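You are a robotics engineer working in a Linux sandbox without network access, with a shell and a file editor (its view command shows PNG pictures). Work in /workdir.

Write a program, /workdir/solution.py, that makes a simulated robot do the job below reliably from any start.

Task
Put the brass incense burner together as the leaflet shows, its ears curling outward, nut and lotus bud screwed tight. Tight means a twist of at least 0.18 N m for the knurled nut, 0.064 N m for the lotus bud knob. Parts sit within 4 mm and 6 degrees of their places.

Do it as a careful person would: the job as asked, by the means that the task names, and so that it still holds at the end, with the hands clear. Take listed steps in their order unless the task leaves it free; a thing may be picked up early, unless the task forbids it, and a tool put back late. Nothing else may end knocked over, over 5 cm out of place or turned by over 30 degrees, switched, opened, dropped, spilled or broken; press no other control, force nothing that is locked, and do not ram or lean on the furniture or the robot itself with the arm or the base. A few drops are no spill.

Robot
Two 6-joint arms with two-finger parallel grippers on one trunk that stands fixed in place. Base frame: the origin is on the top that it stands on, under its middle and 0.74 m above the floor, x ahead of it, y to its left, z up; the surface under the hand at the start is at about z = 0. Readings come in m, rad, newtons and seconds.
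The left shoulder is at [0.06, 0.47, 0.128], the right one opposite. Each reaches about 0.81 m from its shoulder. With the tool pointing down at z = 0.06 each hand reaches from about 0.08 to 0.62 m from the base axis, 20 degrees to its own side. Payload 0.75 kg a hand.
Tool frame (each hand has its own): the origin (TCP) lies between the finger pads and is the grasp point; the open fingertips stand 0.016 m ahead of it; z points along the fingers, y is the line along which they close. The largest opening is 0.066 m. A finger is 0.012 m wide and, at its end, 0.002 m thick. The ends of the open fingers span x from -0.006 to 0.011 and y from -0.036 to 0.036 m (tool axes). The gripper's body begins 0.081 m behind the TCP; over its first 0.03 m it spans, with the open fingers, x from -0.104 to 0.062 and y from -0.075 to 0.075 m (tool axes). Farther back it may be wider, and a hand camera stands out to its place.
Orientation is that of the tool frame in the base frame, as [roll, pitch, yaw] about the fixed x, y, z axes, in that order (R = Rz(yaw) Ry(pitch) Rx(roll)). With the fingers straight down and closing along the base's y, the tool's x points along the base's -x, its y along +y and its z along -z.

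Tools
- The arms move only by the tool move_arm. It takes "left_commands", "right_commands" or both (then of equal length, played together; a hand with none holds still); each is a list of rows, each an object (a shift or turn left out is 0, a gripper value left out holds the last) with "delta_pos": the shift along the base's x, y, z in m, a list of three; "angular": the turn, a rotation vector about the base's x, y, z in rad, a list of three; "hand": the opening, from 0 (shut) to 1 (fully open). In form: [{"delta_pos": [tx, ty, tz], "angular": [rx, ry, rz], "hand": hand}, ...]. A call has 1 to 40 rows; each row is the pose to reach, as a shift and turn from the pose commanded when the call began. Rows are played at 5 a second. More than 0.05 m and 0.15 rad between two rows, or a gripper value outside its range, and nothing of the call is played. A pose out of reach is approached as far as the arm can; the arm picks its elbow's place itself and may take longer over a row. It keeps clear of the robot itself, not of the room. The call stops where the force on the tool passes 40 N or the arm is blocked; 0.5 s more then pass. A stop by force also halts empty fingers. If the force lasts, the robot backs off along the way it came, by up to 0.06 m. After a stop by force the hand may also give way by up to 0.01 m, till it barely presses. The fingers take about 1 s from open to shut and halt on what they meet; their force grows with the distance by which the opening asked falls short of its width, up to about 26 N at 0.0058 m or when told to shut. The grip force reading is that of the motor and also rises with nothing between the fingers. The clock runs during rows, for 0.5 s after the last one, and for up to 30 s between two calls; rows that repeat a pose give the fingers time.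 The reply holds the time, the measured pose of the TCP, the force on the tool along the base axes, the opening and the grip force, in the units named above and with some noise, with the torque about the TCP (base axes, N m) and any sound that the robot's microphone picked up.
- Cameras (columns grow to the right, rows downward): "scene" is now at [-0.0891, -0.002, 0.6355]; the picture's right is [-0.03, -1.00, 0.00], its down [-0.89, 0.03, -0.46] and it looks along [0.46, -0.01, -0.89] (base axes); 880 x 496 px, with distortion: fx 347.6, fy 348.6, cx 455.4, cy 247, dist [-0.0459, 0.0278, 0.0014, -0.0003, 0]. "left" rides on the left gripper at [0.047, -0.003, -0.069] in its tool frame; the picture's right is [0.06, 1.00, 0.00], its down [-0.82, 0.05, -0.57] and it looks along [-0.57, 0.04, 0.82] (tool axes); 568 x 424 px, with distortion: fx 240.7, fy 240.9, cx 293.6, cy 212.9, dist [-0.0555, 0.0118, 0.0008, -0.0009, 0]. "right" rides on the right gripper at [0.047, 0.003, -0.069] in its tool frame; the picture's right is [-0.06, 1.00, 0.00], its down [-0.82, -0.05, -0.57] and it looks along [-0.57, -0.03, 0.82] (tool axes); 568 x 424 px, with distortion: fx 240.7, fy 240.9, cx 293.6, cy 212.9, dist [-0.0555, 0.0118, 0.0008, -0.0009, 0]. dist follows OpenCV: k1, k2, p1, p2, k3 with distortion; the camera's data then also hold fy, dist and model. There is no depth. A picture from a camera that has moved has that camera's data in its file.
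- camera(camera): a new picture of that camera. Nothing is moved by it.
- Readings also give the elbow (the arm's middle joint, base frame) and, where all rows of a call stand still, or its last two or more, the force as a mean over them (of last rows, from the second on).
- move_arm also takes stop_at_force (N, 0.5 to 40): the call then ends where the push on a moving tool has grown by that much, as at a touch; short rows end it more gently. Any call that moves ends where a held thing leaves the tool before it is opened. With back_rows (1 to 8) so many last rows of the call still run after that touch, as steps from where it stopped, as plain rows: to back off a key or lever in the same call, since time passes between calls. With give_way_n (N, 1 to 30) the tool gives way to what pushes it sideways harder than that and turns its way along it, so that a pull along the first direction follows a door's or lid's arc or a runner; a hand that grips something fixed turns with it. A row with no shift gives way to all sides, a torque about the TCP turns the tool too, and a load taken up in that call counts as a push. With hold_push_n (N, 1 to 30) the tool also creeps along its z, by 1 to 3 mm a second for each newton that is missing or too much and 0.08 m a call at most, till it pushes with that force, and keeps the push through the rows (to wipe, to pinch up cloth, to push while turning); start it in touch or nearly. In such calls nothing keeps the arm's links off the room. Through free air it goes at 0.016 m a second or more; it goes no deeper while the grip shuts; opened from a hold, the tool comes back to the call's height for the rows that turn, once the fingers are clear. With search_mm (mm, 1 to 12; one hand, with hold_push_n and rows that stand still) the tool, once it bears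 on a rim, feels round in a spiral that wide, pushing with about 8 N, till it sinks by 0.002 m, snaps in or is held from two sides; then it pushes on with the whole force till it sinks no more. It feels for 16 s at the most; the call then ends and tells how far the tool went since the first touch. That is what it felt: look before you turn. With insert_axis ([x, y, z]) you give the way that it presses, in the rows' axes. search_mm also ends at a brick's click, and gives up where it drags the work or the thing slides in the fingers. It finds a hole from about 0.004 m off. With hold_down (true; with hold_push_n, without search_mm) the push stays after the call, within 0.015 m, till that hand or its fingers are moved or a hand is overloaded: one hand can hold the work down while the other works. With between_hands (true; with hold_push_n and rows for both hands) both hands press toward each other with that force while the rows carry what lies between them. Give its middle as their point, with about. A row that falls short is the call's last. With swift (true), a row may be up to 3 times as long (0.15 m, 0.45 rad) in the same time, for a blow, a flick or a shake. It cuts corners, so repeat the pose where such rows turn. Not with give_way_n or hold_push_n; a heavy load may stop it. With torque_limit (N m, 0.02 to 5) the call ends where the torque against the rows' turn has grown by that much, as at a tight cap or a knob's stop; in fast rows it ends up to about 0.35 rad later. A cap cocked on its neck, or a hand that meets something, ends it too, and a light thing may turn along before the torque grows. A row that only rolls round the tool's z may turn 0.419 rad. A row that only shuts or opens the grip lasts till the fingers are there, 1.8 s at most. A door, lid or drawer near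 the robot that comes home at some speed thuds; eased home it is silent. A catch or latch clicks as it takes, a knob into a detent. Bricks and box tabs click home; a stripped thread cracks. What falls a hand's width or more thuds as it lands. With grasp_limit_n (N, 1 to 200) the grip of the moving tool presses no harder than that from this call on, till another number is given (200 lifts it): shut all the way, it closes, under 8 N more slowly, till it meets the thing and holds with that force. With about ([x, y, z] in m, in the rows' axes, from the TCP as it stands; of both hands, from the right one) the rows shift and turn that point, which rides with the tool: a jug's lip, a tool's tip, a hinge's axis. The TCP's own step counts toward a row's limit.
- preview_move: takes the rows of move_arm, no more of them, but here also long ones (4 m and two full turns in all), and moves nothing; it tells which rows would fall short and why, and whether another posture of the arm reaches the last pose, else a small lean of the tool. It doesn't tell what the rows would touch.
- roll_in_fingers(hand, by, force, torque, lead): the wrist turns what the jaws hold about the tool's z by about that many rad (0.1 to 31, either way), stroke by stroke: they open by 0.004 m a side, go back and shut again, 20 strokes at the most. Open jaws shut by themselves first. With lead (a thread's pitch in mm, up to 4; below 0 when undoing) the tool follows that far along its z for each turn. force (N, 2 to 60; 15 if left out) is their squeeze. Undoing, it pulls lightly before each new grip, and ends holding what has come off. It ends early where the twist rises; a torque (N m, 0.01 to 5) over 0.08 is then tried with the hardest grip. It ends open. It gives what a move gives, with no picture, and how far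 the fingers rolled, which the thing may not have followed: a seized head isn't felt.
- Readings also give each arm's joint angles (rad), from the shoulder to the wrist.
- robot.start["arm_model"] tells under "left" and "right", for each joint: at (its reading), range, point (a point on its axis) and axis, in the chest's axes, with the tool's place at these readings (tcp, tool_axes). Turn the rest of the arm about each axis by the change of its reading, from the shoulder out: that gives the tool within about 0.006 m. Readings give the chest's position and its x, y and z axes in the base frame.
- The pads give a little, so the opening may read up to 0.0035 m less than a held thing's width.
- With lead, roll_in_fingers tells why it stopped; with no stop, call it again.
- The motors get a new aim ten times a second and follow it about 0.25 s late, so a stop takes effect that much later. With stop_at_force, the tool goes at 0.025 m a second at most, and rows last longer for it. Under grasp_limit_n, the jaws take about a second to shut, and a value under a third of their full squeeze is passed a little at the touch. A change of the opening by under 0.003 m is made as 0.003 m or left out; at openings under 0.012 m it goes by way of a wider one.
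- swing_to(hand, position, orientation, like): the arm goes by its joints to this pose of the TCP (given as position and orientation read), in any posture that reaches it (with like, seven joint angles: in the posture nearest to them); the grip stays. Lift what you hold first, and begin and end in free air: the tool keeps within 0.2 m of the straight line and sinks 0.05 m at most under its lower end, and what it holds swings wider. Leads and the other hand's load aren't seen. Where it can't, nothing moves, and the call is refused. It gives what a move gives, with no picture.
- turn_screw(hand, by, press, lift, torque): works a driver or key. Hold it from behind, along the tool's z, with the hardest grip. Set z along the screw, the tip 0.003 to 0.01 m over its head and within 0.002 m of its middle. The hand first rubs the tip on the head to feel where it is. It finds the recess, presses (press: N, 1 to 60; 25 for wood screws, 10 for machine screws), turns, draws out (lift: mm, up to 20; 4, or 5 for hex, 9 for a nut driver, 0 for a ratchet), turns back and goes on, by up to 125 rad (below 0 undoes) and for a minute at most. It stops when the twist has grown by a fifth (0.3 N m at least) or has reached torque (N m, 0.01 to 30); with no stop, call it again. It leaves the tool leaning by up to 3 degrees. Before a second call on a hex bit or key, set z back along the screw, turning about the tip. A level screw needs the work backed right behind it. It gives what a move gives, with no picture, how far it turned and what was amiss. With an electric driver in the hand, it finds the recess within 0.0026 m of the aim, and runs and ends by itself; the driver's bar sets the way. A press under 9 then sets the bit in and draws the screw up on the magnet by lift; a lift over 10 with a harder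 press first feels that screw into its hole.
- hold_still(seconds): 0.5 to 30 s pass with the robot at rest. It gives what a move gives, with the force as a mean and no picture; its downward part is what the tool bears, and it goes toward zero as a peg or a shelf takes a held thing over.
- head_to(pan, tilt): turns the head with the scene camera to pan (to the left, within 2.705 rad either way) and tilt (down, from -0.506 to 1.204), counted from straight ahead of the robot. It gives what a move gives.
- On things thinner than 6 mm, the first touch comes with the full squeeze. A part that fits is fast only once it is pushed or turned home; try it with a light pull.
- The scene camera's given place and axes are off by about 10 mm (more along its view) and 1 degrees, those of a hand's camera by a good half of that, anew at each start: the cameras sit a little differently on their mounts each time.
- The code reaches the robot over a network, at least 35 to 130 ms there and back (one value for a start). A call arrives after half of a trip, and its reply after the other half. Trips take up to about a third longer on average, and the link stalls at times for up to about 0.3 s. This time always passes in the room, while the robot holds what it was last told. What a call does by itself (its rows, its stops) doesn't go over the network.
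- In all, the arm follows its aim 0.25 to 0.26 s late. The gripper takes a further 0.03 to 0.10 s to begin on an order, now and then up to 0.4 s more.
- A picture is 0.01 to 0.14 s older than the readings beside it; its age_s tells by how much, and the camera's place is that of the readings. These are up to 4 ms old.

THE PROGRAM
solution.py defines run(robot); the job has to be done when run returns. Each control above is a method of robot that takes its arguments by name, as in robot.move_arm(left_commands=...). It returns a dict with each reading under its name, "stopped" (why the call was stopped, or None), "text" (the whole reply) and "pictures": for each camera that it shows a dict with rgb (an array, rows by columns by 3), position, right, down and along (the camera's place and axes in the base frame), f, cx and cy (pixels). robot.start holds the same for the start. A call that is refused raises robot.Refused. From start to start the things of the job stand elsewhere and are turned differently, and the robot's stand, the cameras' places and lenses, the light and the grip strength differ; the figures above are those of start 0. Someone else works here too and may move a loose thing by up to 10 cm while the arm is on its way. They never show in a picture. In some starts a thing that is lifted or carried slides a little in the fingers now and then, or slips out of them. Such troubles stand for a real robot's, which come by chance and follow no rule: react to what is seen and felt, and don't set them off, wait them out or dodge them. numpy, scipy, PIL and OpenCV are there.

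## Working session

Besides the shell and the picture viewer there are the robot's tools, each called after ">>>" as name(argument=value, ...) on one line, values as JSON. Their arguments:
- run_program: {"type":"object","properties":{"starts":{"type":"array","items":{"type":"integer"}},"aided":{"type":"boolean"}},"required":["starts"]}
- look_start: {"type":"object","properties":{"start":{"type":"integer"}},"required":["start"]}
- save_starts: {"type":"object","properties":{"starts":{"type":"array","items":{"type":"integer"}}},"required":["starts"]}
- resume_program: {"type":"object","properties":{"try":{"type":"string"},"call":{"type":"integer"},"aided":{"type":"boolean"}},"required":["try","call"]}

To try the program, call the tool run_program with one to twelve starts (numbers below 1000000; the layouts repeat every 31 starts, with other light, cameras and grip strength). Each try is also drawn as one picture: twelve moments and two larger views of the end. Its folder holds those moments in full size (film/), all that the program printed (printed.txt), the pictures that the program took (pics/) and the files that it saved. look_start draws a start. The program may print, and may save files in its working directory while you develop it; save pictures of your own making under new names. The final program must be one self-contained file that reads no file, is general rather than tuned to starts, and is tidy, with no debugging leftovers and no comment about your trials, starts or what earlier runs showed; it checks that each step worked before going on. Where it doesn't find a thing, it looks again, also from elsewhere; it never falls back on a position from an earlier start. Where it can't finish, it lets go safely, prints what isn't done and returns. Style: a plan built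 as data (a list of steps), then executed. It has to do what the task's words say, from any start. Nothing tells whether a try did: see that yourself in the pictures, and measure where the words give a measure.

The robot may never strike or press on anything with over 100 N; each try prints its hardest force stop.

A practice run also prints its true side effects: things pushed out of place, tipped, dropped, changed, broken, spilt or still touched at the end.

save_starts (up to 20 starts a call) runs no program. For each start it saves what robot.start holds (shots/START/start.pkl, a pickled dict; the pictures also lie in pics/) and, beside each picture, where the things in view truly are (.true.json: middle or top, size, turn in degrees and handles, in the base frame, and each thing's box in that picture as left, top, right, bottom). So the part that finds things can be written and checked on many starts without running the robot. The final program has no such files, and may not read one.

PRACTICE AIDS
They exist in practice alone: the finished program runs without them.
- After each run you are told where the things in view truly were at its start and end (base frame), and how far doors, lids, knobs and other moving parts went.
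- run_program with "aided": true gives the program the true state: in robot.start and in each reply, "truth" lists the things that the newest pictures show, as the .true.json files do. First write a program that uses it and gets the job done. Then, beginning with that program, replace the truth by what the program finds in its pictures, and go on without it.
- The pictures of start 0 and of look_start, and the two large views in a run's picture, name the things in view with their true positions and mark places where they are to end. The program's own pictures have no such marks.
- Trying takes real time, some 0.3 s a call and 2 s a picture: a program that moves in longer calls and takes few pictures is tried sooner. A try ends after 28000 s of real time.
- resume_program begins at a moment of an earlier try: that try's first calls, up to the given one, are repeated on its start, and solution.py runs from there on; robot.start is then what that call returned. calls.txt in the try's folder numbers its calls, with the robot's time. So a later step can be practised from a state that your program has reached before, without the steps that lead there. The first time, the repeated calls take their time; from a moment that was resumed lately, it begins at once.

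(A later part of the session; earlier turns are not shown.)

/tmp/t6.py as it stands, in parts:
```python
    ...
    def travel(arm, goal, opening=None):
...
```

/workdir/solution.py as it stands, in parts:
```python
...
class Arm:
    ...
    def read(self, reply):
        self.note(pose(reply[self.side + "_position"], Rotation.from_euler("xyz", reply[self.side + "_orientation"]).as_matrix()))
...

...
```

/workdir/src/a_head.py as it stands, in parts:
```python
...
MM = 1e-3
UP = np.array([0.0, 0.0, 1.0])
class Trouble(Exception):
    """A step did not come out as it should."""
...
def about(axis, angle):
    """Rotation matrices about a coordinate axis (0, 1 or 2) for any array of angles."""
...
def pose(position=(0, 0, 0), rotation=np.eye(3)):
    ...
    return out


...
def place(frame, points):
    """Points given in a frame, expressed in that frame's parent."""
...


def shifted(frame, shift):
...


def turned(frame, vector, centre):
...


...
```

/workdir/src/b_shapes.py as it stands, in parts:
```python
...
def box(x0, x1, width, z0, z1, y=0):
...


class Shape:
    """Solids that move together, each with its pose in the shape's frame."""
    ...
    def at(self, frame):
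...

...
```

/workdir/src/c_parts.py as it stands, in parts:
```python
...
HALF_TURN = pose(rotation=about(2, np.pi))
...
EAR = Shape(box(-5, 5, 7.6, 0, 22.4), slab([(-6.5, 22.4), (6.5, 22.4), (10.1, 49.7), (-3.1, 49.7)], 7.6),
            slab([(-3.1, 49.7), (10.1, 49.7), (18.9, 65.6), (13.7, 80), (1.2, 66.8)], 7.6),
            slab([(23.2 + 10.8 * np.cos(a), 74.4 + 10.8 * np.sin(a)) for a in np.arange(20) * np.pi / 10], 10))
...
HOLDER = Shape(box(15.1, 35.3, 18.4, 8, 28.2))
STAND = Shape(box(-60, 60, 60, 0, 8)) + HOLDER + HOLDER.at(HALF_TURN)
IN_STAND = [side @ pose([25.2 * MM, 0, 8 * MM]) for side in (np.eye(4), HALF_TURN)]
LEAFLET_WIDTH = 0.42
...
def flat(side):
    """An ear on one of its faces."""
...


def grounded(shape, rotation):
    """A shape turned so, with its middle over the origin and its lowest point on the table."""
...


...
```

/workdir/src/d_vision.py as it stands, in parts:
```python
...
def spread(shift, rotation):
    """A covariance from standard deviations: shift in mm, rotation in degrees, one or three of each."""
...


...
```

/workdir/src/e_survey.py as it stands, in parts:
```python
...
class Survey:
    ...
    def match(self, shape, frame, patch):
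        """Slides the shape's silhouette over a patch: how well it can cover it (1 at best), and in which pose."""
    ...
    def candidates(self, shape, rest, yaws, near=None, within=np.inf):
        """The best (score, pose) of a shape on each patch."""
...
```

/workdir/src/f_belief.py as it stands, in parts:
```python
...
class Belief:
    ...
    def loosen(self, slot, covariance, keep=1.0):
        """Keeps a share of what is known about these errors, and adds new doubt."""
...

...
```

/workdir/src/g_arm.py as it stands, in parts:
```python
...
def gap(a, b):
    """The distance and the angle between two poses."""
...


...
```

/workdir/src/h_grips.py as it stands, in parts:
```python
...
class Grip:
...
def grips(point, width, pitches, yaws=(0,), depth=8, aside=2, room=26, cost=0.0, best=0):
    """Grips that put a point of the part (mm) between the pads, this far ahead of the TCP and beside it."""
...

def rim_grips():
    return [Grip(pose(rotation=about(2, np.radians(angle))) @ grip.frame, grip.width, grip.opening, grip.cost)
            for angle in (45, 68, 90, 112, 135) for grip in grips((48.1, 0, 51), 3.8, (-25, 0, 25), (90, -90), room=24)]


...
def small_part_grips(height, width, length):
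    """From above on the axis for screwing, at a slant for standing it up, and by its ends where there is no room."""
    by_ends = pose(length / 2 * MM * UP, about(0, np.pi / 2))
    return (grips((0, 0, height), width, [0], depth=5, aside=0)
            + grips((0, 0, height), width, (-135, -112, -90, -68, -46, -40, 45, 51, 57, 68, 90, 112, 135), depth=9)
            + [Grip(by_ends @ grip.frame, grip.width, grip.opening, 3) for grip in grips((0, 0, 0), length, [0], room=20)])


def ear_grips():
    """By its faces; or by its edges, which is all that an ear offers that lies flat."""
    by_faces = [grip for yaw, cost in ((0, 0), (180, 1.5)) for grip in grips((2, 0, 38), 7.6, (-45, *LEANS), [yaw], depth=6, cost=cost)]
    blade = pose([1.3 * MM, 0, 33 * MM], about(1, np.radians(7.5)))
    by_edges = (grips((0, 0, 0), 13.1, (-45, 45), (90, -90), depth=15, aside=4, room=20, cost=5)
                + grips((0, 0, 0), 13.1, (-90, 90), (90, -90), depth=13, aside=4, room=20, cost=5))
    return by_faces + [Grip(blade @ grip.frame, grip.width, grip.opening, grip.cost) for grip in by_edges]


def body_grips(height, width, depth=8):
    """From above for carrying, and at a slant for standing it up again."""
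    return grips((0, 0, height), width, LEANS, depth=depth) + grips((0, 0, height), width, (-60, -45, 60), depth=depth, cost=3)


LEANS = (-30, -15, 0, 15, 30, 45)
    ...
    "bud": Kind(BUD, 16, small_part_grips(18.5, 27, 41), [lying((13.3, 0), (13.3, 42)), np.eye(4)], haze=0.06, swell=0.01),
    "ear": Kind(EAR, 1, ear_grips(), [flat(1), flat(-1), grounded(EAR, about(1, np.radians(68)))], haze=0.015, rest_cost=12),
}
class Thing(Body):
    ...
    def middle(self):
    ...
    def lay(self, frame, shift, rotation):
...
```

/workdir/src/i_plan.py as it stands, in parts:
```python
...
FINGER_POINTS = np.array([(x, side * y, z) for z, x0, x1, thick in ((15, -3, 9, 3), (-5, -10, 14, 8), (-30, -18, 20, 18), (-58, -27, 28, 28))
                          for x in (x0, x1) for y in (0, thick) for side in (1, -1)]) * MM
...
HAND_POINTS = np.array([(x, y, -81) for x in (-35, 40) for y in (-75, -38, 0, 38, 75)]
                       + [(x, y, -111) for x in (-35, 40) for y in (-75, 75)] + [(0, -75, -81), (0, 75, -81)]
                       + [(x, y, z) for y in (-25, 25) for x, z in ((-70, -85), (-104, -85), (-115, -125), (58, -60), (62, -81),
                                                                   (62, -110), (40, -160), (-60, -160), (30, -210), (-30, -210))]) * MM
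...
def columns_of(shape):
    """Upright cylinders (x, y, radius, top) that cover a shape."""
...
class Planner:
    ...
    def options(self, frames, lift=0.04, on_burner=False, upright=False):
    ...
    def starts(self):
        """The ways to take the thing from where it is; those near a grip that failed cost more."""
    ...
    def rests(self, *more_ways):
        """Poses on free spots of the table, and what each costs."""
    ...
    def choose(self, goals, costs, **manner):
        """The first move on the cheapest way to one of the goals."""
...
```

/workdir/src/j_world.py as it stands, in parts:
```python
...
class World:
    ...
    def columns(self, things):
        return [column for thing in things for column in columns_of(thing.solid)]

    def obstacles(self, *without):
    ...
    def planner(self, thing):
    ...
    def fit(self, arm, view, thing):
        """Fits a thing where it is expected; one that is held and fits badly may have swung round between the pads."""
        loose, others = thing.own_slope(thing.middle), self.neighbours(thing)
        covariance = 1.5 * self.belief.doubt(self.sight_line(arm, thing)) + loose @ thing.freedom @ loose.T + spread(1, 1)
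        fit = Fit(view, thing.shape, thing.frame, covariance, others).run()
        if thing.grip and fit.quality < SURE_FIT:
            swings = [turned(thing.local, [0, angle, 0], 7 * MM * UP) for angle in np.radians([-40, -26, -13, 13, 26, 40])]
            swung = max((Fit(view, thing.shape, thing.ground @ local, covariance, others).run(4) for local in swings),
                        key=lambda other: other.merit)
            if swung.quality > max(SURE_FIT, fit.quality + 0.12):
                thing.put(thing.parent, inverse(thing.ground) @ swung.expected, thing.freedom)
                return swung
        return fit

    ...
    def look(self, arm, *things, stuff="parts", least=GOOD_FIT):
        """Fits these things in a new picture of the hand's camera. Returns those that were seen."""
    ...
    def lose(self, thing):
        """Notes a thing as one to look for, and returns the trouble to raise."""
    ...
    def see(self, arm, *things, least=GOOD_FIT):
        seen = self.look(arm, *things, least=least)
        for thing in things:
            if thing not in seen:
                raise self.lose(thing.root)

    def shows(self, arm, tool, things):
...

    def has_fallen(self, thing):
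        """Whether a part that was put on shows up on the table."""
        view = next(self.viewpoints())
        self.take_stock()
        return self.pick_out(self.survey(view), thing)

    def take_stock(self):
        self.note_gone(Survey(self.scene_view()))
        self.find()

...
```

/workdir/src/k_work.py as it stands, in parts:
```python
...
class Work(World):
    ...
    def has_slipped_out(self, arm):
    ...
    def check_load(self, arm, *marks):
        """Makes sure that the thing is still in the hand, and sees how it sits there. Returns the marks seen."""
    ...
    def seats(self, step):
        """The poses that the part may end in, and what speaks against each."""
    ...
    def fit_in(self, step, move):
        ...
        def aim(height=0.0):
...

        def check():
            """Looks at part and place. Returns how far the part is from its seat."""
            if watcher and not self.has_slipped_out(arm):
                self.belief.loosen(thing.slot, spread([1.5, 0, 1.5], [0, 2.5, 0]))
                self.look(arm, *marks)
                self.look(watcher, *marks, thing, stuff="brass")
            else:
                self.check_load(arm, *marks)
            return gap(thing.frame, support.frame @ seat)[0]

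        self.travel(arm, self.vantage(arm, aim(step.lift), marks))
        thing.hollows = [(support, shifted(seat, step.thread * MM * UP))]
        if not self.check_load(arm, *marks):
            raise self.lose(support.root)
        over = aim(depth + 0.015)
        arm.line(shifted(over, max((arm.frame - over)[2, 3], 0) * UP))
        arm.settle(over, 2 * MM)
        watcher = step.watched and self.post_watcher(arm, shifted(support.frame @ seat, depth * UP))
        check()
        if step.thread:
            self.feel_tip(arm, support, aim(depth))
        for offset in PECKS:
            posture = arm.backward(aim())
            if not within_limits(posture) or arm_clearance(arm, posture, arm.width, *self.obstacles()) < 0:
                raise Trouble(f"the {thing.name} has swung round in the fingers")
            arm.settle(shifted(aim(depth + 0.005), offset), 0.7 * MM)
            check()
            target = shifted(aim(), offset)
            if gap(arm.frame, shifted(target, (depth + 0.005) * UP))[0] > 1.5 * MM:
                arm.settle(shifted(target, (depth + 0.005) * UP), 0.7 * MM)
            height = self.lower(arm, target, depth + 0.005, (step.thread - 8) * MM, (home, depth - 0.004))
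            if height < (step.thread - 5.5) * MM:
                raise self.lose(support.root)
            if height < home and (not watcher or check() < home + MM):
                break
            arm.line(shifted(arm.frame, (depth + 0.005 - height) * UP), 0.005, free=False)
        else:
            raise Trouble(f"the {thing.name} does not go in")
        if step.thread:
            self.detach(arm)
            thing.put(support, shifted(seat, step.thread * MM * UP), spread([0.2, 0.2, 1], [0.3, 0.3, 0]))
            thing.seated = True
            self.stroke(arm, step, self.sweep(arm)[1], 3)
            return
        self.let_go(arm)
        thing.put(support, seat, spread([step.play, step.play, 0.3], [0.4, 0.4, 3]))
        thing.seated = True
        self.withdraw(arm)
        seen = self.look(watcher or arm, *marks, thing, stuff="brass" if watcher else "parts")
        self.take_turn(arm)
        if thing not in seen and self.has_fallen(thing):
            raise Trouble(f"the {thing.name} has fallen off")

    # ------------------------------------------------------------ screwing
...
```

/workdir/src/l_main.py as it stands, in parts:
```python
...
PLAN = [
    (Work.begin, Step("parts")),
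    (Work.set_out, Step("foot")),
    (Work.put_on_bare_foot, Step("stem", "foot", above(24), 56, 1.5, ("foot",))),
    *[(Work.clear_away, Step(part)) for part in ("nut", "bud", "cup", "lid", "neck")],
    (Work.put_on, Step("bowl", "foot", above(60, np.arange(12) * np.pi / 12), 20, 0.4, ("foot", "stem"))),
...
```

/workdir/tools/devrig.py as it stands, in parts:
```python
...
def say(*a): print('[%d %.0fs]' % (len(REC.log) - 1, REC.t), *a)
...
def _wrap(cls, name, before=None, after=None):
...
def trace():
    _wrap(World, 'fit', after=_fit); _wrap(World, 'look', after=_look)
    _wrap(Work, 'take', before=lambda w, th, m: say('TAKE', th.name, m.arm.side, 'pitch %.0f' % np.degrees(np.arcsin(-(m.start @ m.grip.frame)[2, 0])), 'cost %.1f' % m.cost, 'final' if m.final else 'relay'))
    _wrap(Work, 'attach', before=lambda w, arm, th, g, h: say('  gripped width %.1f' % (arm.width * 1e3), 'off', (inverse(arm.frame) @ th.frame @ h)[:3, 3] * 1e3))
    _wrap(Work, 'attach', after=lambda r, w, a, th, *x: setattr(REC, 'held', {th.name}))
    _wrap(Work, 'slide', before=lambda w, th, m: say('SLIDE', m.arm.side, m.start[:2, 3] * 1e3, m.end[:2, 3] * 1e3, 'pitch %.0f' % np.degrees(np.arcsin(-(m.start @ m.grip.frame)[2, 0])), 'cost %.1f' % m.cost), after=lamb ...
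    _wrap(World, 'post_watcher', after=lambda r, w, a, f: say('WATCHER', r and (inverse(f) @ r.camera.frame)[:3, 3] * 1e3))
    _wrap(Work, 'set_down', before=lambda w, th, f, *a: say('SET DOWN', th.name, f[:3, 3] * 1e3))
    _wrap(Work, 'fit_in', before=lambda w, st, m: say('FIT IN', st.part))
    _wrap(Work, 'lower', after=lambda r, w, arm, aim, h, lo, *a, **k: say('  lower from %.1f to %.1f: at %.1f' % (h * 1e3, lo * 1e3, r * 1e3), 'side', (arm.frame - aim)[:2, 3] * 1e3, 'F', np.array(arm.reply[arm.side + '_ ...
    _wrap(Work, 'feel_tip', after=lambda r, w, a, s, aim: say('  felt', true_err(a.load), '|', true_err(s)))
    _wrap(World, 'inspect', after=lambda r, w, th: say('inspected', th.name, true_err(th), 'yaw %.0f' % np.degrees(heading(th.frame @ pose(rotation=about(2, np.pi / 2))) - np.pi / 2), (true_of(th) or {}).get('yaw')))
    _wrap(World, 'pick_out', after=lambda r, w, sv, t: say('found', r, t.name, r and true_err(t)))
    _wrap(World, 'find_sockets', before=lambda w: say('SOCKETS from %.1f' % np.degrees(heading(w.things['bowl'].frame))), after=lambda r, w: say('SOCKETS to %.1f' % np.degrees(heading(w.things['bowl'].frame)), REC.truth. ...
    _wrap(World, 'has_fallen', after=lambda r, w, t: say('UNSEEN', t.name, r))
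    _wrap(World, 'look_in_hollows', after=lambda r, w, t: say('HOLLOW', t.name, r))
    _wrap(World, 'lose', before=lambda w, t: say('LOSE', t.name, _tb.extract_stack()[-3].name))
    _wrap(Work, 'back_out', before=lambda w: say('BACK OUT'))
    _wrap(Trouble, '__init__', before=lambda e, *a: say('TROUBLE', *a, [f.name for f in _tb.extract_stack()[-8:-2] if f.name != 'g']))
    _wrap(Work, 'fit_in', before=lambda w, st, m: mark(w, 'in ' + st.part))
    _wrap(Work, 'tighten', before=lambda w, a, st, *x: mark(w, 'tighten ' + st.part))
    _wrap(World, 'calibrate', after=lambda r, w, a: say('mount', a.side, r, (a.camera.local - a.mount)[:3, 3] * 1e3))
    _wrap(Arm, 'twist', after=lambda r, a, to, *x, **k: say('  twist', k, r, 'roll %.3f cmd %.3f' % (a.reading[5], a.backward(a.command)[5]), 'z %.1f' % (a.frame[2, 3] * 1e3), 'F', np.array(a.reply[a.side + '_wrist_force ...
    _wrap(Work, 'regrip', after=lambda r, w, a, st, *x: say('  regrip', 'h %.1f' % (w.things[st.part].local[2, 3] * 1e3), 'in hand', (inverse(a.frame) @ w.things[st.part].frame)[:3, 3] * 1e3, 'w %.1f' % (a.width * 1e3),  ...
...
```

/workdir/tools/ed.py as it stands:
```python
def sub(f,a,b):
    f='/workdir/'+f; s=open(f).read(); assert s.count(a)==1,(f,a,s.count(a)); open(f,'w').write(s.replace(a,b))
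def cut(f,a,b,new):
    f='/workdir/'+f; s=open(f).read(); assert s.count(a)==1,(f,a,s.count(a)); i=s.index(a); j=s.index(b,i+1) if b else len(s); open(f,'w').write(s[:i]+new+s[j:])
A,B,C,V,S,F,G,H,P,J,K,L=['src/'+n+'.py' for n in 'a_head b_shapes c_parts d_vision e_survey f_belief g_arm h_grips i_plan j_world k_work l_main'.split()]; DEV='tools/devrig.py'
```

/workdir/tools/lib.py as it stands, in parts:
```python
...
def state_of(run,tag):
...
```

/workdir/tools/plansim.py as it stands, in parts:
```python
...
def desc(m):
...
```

```bash
cd /workdir; sed -n 1,110p src/e_survey.py
```

```text
# ---------------------------------------------------------------- finding things on the table

def largest_pieces(mask, least):
    count, labels, stats, _ = cv2.connectedComponentsWithStats(mask.astype(np.uint8))
    return [labels == k for k in 1 + np.argsort(-stats[1:, cv2.CC_STAT_AREA]) if stats[k, cv2.CC_STAT_AREA] >= least]


def hull_mask(mask):
    return cv2.fillConvexPoly(np.zeros(mask.shape, np.uint8), cv2.convexHull(pixels_of(mask).astype(np.int32)), 1) > 0


def outlines_of(mask):
    return cv2.findContours(mask.astype(np.uint8), cv2.RETR_EXTERNAL, cv2.CHAIN_APPROX_NONE)[0]


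class Survey:
    """What one picture shows on the table: the leaflet, and the patches that may be parts."""

    def __init__(self, view):
        self.view = view
        for fixture in (MAST, *[TURRET.at(base) for base in ARM_BASES.values()]):
            view.hide(fixture.corners, 2)
        cloth = largest_pieces(grown(view.green, -2), 0.02 * view.green.size)
        table = hull_mask(np.any(cloth, 0)) if cloth else np.zeros_like(view.green)
        r, g, _ = view.image.transpose(2, 0, 1)
        pale = (g > view.cloth[1]) & (r > 1.22 * g * view.cloth[0] / view.cloth[1]) & (view.warmth < 0.16) & (view.open > 0)
        pale |= (r > 245) & (view.open > 0)
        paper = [piece for piece in map(hull_mask, largest_pieces(grown(grown(pale & grown(table, 8), 2), -3), 300))
                 if (piece & grown(table, -6)).sum() > 300 and 0.02 < (view.warmth[piece] > 0.16).mean() < 0.4
                 and np.ptp(view.on_level(pixels_of(piece), 0), axis=0).max() > 0.17]
        paper = hull_mask(np.any(paper, 0)) if paper else np.zeros_like(table)
        self.leaflet = self.front_edge(paper) if paper.any() else None
        things = ((view.warmth > 0.16) & (r > 0.3 * view.cloth[0]) | pale) & ~grown(paper, 3) & (view.open > 0)
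        beyond = grown(table, 6) & ~table & (view.open > 0)
        things &= grown(table, -2 if things[beyond].sum() > 0.15 * beyond.sum() else 6)
        self.table = table
        self.mask = np.zeros(things.shape, np.uint8)
        self.patches = []
        for outline in outlines_of(grown(grown(things, 1), -1)):
            patch = cv2.drawContours(np.zeros_like(self.mask), [outline], 0, 1, -1) > 0
            where = view.on_level(pixels_of(patch).mean(0), 0.02)[0]
            area = patch.sum() * (np.linalg.norm(where - view.eye) / view.focal[0]) ** 2
            if 2e-4 < area < 0.06 and grown(table, -3)[patch].mean() > 0.5 and not self.on_leaflet(where):
                self.mask[patch] = 1
                self.patches.append((where, np.array(cv2.boundingRect(outline))))

    def table_edges(self):
        """The lines round the table, as far as it shows."""
        return ConvexHull(self.view.on_level(outlines_of(self.table)[0][::8, 0], 0)[:, :2]).equations

    def front_edge(self, paper):
        """The leaflet's lower front edge: its middle, the way back from it, and its half length at the most."""
        ground = self.view.on_level(outlines_of(paper)[0][:, 0], 0)[:, :2]
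        backs = about(2, np.radians(np.arange(360)))[:, :2, 0]
        depth = ground @ backs.T
        on_edge = depth < depth.min(0) + 8 * MM
        best = np.argmax(on_edge.sum(0) * (backs @ unit(min(ground, key=np.linalg.norm)) > 0.6))
        back = backs[best]
        across = np.array([-back[1], back[0]])
        along = ground[on_edge[:, best]] @ across
        middle = back * depth[:, best].min() + across * (along.min() + along.max()) / 2
        return middle, back, max(LEAFLET_WIDTH - np.ptp(along) / 2, LEAFLET_WIDTH / 2)

    def on_leaflet(self, point):
        if self.leaflet is None:
            return False
        middle, back, half = self.leaflet
        away = point[:2] - middle
        return away @ back > 0 and abs(away @ [-back[1], back[0]]) < half + 0.5 * away @ back

    def match(self, shape, frame, patch):
        """Slides the shape's silhouette over a patch: how well it can cover it (1 at best), and in which pose."""
        inside, corner = self.view.silhouette(shape, frame)
        if not 0.1 * patch[2:].prod() < inside.size or inside.sum() > 3 * patch[2:].prod():
            return 0, frame
        ring = grown(inside, max(2, min(int(np.sqrt(inside.sum()) / 10), 5))) & ~inside
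        kernel = (inside / inside.sum() - 0.5 * ring / ring.sum()).astype(np.float32)
        size = np.array(inside.shape[::-1])
        low = patch[:2] + np.minimum(patch[2:] - size, 0) - 8
        span = np.maximum(patch[2:], size) - np.minimum(patch[2:] - size, 0) + 16
        area = cv2.warpAffine(self.mask, np.float32([[1, 0, -low[0]], [0, 1, -low[1]]]), tuple(span))
        _, score, _, at = cv2.minMaxLoc(cv2.matchTemplate(area.astype(np.float32), kernel, cv2.TM_CCORR))
        middle = place(frame, shape.middle)
        moved = self.view.on_level(self.view.pixels(middle) + low + at - corner, middle[2])[0]
        return score, shifted(frame, moved - middle)

    def candidates(self, shape, rest, yaws, near=None, within=np.inf):
        """The best (score, pose) of a shape on each patch."""
        found = []
        for where, patch in self.patches:
            if near is None or np.linalg.norm((where - near)[:2]) < within:
                frames = pose([*where[:2], 0], about(2, yaws)) @ rest
                score, frame = max((self.match(shape, frame, patch) for frame in frames), key=lambda m: m[0])
                if score > 0.4:
                    found.append(self.match(shape, frame, patch))
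        return found

    def bare_share(self, shape, frame):
        return self.view.green[self.view.covered(shape, frame)].mean()

    def explain(self, shape, frame):
        """Takes the shape's pixels out of the patches."""
        self.mask[self.view.covered(shape, frame, 1)] = 0
```

```bash
cd /workdir/tools; cat > /tmp/q2.py <<'E'
import re,glob,numpy as np
for f in sorted(glob.glob('/workdir/runs/02[4-9]*/printed.txt')+glob.glob('/workdir/runs/03*/printed.txt')):
    on=None; q=[]; arm=None
    for l in open(f):
        if 'WATCHER' in l: on=[]; q.append(on)
        elif '== mark' in l or 'BACK OUT' in l: on=None
        m=re.search(r'fit . \w+ ear q ([\d.]+)',l)
        if m and on is not None: on.append(float(m[1]))
    bad=[x for x in q if x and min(x)<0.27]
    if bad: print(f.split('/')[-2],bad)
    import builtins; builtins.N=getattr(builtins,'N',0)+len(q)
print(N)
E
python /tmp/q2.py | cut -c1-260
python - <<'E'
from ed import *
cut(H,'def ear_grips():','def body_grips','''def ear_grips():
    """By its faces, also when it stands on its back; or by its edges, which is all that it offers when it lies flat."""
    by_faces = [grip for yaw, cost in ((0, 0), (180, 1.5)) for grip in grips((2, 0, 38), 7.6, (-45, *LEANS), [yaw], depth=6, cost=cost)]
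    by_faces += grips((3, 0, 38), 7.6, (60, 75, 104), [180], depth=10, aside=4, cost=4)
    blade, curl = pose([1.3 * MM, 0, 33 * MM], about(1, np.radians(7.5))), pose([23.2 * MM, 0, 74.4 * MM], about(1, np.radians(80)))
    by_edges = ([(blade, grip) for grip in grips((0, 0, 0), 13.1, (-45, 45), (90, -90), depth=15, aside=4, room=20, cost=5)]
                + [(at, grip) for at, width, cost in ((blade, 13.1, 5), (curl, 21.6, 8))
                   for grip in grips((0, 0, 0), width, (-90, 90), (90, -90), depth=13, aside=4, room=20, cost=cost)])
    return by_faces + [replace(grip, frame=at @ grip.frame) for at, grip in by_edges]


''')
sub(H,'''[flat(1), flat(-1), grounded(EAR, about(1, np.radians(68)))], haze=0.015, rest_cost=12),''',
 '''[flat(1), flat(-1), *[grounded(EAR, about(1, tilt)) for tilt in np.radians([68, -104])]],
                haze=0.015, rest_cost=12),''')
sub(H,'''    return [Grip(pose(rotation=about(2, np.radians(angle))) @ grip.frame, grip.width, grip.opening, grip.cost)
''','''    return [replace(grip, frame=pose(rotation=about(2, np.radians(angle))) @ grip.frame)
''')
sub(H,'[Grip(by_ends @ grip.frame, grip.width, grip.opening, 3) for grip in grips((0, 0, 0), length, [0], room=20)]','[replace(grip, frame=by_ends @ grip.frame) for grip in grips((0, 0, 0), length, [0], room=20, cost=3)]')
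sub(C,'''STAND = Shape(box(-60, 60, 60, 0, 8)) + HOLDER + HOLDER.at(HALF_TURN)
''','''HOLDERS = HOLDER + HOLDER.at(HALF_TURN)
STAND = Shape(box(-60, 60, 60, 0, 8)) + HOLDERS
STAND_IN_BLOCKS = Shape(*[box(x, x + 30, 30, 0, 8, y) for x in (-60, -30, 0, 30) for y in (-15, 15)]) + HOLDERS
''')
sub(J,'''        return [column for thing in things for column in columns_of(thing.solid)]
''','''        solids = [STAND_IN_BLOCKS.at(thing.frame) if thing.name == "stand" else thing.solid for thing in things]
        return [column for solid in solids for column in columns_of(solid)]
''')
cut(J,'    def has_fallen(self','    def take_stock','')
sub(J,'''            swings = [turned(thing.local, [0, angle, 0], 7 * MM * UP) for angle in np.radians([-40, -26, -13, 13, 26, 40])]
''','''            angles = np.radians(np.outer([13, -13], range(1, 4 if thing.kind.round else 6))).ravel()
            swings = [turned(thing.local, [0, angle, 0], 7 * MM * UP) for angle in angles]
''')
sub(K,'''        if thing not in seen and self.has_fallen(thing):
            raise Trouble(f"the {thing.name} has fallen off")
''','''        if thing not in seen:
            raise self.lose(thing)
''')
cut(S,'    def candidates(self','    def bare_share','''    def candidates(self, shape, rest, yaws):
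        """The best (score, pose) of a shape on each patch."""
        found = []
        for where, patch in self.patches:
            frames = pose([*where[:2], 0], about(2, yaws)) @ rest
            score, frame = max((self.match(shape, frame, patch) for frame in frames), key=lambda match: match[0])
            if score > 0.4:
                found.append(self.match(shape, frame, patch))
        return found

''')
sub(DEV,"    _wrap(World, 'has_fallen', after=lambda r, w, t: say('UNSEEN', t.name, r))\n","")
E
cat > /tmp/q1.py <<'E'
import sys; sys.path.insert(0,'/workdir/tools')
from plansim import *
def trial(w,c,step):
    hops=[]
    try:
        for k in range(5):
            m=w.planner(c).choose(*w.seats(step),lift=step.lift,on_burner=True); hops.append(desc(m)+'w%.0f'%(m.grip.width*1e3)+'>%.0f'%np.degrees(np.arccos(m.end[2,2]))+('(%.0f)'%m.cost if k==0 else ''))
            if m.final: break
            c.lay(m.end,1,1)
    except Trouble: hops.append('FAIL')
    return ','.join(hops)
for run,tag,name,k in (('031_start113','put_in_socket first ear','first ear',10),('031_start120','put_in_socket second ear','second ear',11)):
    w,D=state_of(run,tag); c=w.things[name]; step=PLAN[k][1]
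    N=[n for n in D['notes'] if n['name']==name]; 
    if '113' in run:
        t=time.time()
        for side in (0,1):
          f=pose([.271,.397,0],about(2,np.radians(-159)))@c.kind.rests[side]; c.lay(f,1,1); print(run,f[:3,3],trial(w,c,step),time.time()-t)
    else:
        for yaw in range(0,360,60):
            c.lay(pose([.101,.075,0],about(2,np.radians(yaw)))@c.kind.rests[3],1,1); print(run,yaw,c.middle[2],trial(w,c,step))
            c.lay(pose([.25,.2,0],about(2,np.radians(yaw)))@c.kind.rests[3],1,1); print(run,yaw,trial(w,c,step))
E
OMP_NUM_THREADS=1 python /tmp/q1.py
```

```text
024_start1 [[0.41, 0.38, 0.18, 0.3]]
024_start2 [[0.41, 0.43, 0.33, 0.06], [0.53, 0.44, 0.16, 0.44]]
024_start5 [[0.54, 0.41, 0.25, 0.52]]
025_start33 [[0.5, 0.45, 0.24, 0.45]]
025_start42 [[0.44, 0.32, 0.4, 0.26, 0.55]]
025_start46 [[0.39, 0.44, 0.24, 0.41]]
025_start49 [[0.42, 0.49, 0.13, 0.38], [0.42, 0.39, 0.25, 0.36]]
026_start34 [[0.51, 0.41, 0.25, 0.39]]
026_start35 [[0.51, 0.46, 0.22, 0.42]]
026_start37 [[0.5, 0.44, 0.22, 0.45]]
026_start38 [[0.27, 0.24, 0.3, 0.35]]
026_start43 [[0.34, 0.23, 0.29, 0.42]]
026_start54 [[0.43, 0.41, 0.17, 0.43]]
029_start100 [[0.41, 0.38, 0.37, 0.36, 0.29, 0.34, 0.31, 0.29, 0.34, 0.31, 0.31, 0.34, 0.32, 0.28, 0.28, 0.3, 0.32, 0.24]]
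029_start106 [[0.4, 0.43, 0.13, 0.44]]
031_start110 [[0.17, 0.13, 0.18, 0.16, 0.09]]
031_start114 [[0.1, 0.37]]
73
031_start113 [0.3 0.4 0. ] l-0w22>89(51),r+44w13>0 1.7429254055023193
031_start113 [0.3 0.4 0. ] FAIL 2.6202774047851562
031_start120 0 0.018067128446508186 FAIL
031_start120 0 FAIL
031_start120 60 0.018067128446508186 FAIL
031_start120 60 FAIL
031_start120 120 0.018067128446508186 FAIL
031_start120 120 FAIL
031_start120 180 0.018067128446508186 FAIL
031_start120 180 FAIL
031_start120 240 0.018067128446508186 FAIL
031_start120 240 FAIL
031_start120 300 0.018067128446508186 FAIL
031_start120 300 FAIL
```

```bash
cd /workdir/tools; python - <<'E'
from ed import *
sub(H,'grips((3, 0, 38), 7.6, (60, 75, 104), [180], depth=10, aside=4, cost=4)','grips((3, 0, 38), 7.6, (-104, -80, -55), depth=11, aside=4, cost=4)')
cut(K,'        def check():','        self.travel(arm, self.vantage','''        def check():
            """Looks at part and place. Tells whether the part was seen."""
            if not watcher or self.has_slipped_out(arm):
                self.check_load(arm, *marks)
                return True
            self.belief.loosen(thing.slot, spread([1.5, 0, 1.5], [0, 2.5, 0]))
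            self.look(arm, *marks)
            return thing in self.look(watcher, *marks, thing, stuff="brass")

        def is_home():
            if watcher:
                check()
            return not watcher or gap(thing.frame, support.frame @ seat)[0] < home + MM

''')
sub(K,'''        check()
        if step.thread:
            self.feel_tip''','''        sightings = [check()]
        if step.thread:
            self.feel_tip''')
sub(K,'''            check()
            target = shifted(aim(), offset)
''','''            sightings.append(check())
            if not any(sightings[-2:]):
                raise Trouble(f"the {thing.name} does not sit in the hand as it should")
            target = shifted(aim(), offset)
''')
sub(K,'if height < home and (not watcher or check() < home + MM):','if height < home and is_home():')
E
OMP_NUM_THREADS=1 python /tmp/q1.py
```

```text
031_start113 [0.3 0.4 0. ] l-0w22>89(51),r+44w13>0 1.5933051109313965
031_start113 [0.3 0.4 0. ] FAIL 2.3736865520477295
031_start120 0 0.018067128446508186 FAIL
031_start120 0 FAIL
031_start120 60 0.018067128446508186 FAIL
031_start120 60 FAIL
031_start120 120 0.018067128446508186 FAIL
031_start120 120 FAIL
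031_start120 180 0.018067128446508186 FAIL
031_start120 180 FAIL
031_start120 240 0.018067128446508186 FAIL
031_start120 240 FAIL
031_start120 300 0.018067128446508186 FAIL
031_start120 300 FAIL
```

```bash
cd /workdir/tools; cat > /tmp/q3.py <<'E'
import sys; sys.path.insert(0,'/workdir/tools')
from plansim import *
w,D=state_of('031_start120','put_in_socket second ear'); c=w.things['second ear']; step=PLAN[11][1]
for yaw in range(0,360,60):
    c.lay(pose([.25,.2,0],about(2,np.radians(yaw)))@c.kind.rests[3],1,1)
    p=w.planner(c); s=p.starts(); print(yaw,s.hold,s.cost)
e=p.options(w.seats(step)[0],step.lift,on_burner=True); print(e.state,e.hold,e.cost,w.seats(step)[1],len(p.grips))
for k in (14,15,16):
    t=c.frame@p.grips[k].frame; print(k,t[:3,3],t[:3,2],place(t,FINGER_POINTS)[:,2].min(),place(t,HAND_POINTS)[:,2].min())
E
OMP_NUM_THREADS=1 python /tmp/q3.py
```

```text
0 [14 15 16] [5.4 6.3 7. ]
60 [14 15 16 45] [5.5 6.3 6.8 6.8]
120 [] []
180 [14 15] [5.6 6.3]
240 [14 15 16] [ 5.5  6.3 12.8]
300 [14 15] [5.4 8.4]
[0 0 0 0 0 0 0 0 1 1 1 1 0 0 0 0 0 0 0 0 0 0 1 1 1 1 1 1 1 1 1 1 1 1 1 1 1 1 1] [ 2  3  4  9 10 11 18 19  5  6  7  8 31 32 33 34 35 36 37 38 39 40 29 30 31 32 33 34 35 36 37 38 39 40 41 42 45 47 48] [ 0.9  0.2  7.4 11.   1.5  2.3  6.2  6.2  1.4  4.5  8.5  2.6  0.7  0.   0.2  0.6  4.7  8.3  4.2  2.1  1.6  2.5  1.1  0.6  0.3  0.1  0.2  0.6  4.6  8.4  2.1  1.7  1.5  1.8  2.1  2.7  5.2 16.8 20.8] [4.7 inf] 29
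14 [0.3 0.2 0. ] [ 0. -0. -1.] 0.004749290108799691 0.07974929010879966
15 [0.3 0.2 0. ] [ 0.2 -0.4 -0.9] 0.003061425062850287 0.05164723887533114
16 [0.3 0.2 0. ] [ 0.4 -0.7 -0.7] 0.002351506091723802 0.014575163835095984
```

```bash
cd /workdir/tools; python - <<'E'
from ed import *
cut(H,'    blade, curl = pose(','def body_grips','''    blade, curl = pose([1.3 * MM, 0, 33 * MM], about(1, np.radians(7.5))), pose([24 * MM, 0, 74.4 * MM], about(1, np.radians(95)))
    return by_faces + [replace(grip, frame=at @ grip.frame) for at, width, cost in ((blade, 13.1, 5), (curl, 21.6, 8))
                       for pitch, depth in ((45, 15), (90, 13))
                       for grip in grips((0, 0, 0), width, (-pitch, pitch), (90, -90), depth, aside=4, room=20, cost=cost)]


''')
E
OMP_NUM_THREADS=1 python /tmp/q1.py; OMP_NUM_THREADS=1 python plansim.py "[3,11,20]"
```

```text
031_start113 [0.3 0.4 0. ] l+0w22>89(51),r+44w13>0 2.2235300540924072
031_start113 [0.3 0.4 0. ] FAIL 3.413268804550171
031_start120 0 0.018067128446508186 FAIL
031_start120 0 l-44w22>89(58),l+44w13>0
031_start120 60 0.018067128446508186 l+0w8>104(86),l-44w22>89,l+44w13>0
031_start120 60 l+0w8>104(84),l-44w22>89,l+44w13>0
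031_start120 120 0.018067128446508186 l-44w22>89(81),l+44w13>0
031_start120 120 l+44w22>104(91),l-44w22>89,l+44w13>0
031_start120 180 0.018067128446508186 l-44w22>89(58),l+44w13>0
031_start120 180 l-44w22>89(59),l+44w13>0
031_start120 240 0.018067128446508186 l-44w22>89(58),l+44w13>0
031_start120 240 l-44w22>89(79),l+44w13>0
031_start120 300 0.018067128446508186 l+24w8>104(87),r-44w22>89,l+44w13>0
031_start120 300 l-44w22>89(58),l+44w13>0
3 slide r+0(0.1) [-0.01 -0.02] stem:r+0(0) nut:*,r+0(8) bowl:r+25(8) nut:r-33(6),r+0 ear:r+45(8),W121/190 ear:l+0(9),W119/250 neck:r+0(0) cup:r+0(0) lid:l+30(1) bud:r-39(7),r+0 32s
11 slide r+0(0.1) [-0.07 -0.04] stem:r+0(0) bowl:l+25(8) nut:r+0(11),r-39,r+0 ear:r-30(4),W108/220 ear:l-15(9),W93/250 neck:r+0(0) cup:r-15(1) lid:r+30(1) bud:r-39(6),r+0 28s
20 slide l+0(0.0) [0.02 0.03] stem:r+0(0) bud:*,l-33(7) bowl:l+0(4) nut:r-22(12),r-39,r+0 ear:l+0(2),W90/250 ear:l+0(9),W120/250 neck:r+15(0) cup:r+15(0) lid:l+0(0) bud:l+0(0) 26s
```

```bash
cd /workdir; cat src/[a-y]_*.py > solution.py; python -c "import ast;ast.parse(open('solution.py').read());print('ok')"; wc -l src/*.py solution.py; python -m pyflakes solution.py 2>&1 | head; awk 'length>120' solution.py | wc -l
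```

```text
ok
    90 src/a_head.py
   137 src/b_shapes.py
    83 src/c_parts.py
   278 src/d_vision.py
   104 src/e_survey.py
    78 src/f_belief.py
   195 src/g_arm.py
   130 src/h_grips.py
   228 src/i_plan.py
   335 src/j_world.py
   523 src/k_work.py
    43 src/l_main.py
  2224 solution.py
  4448 total
python3.13: No module named pyflakes
48
```

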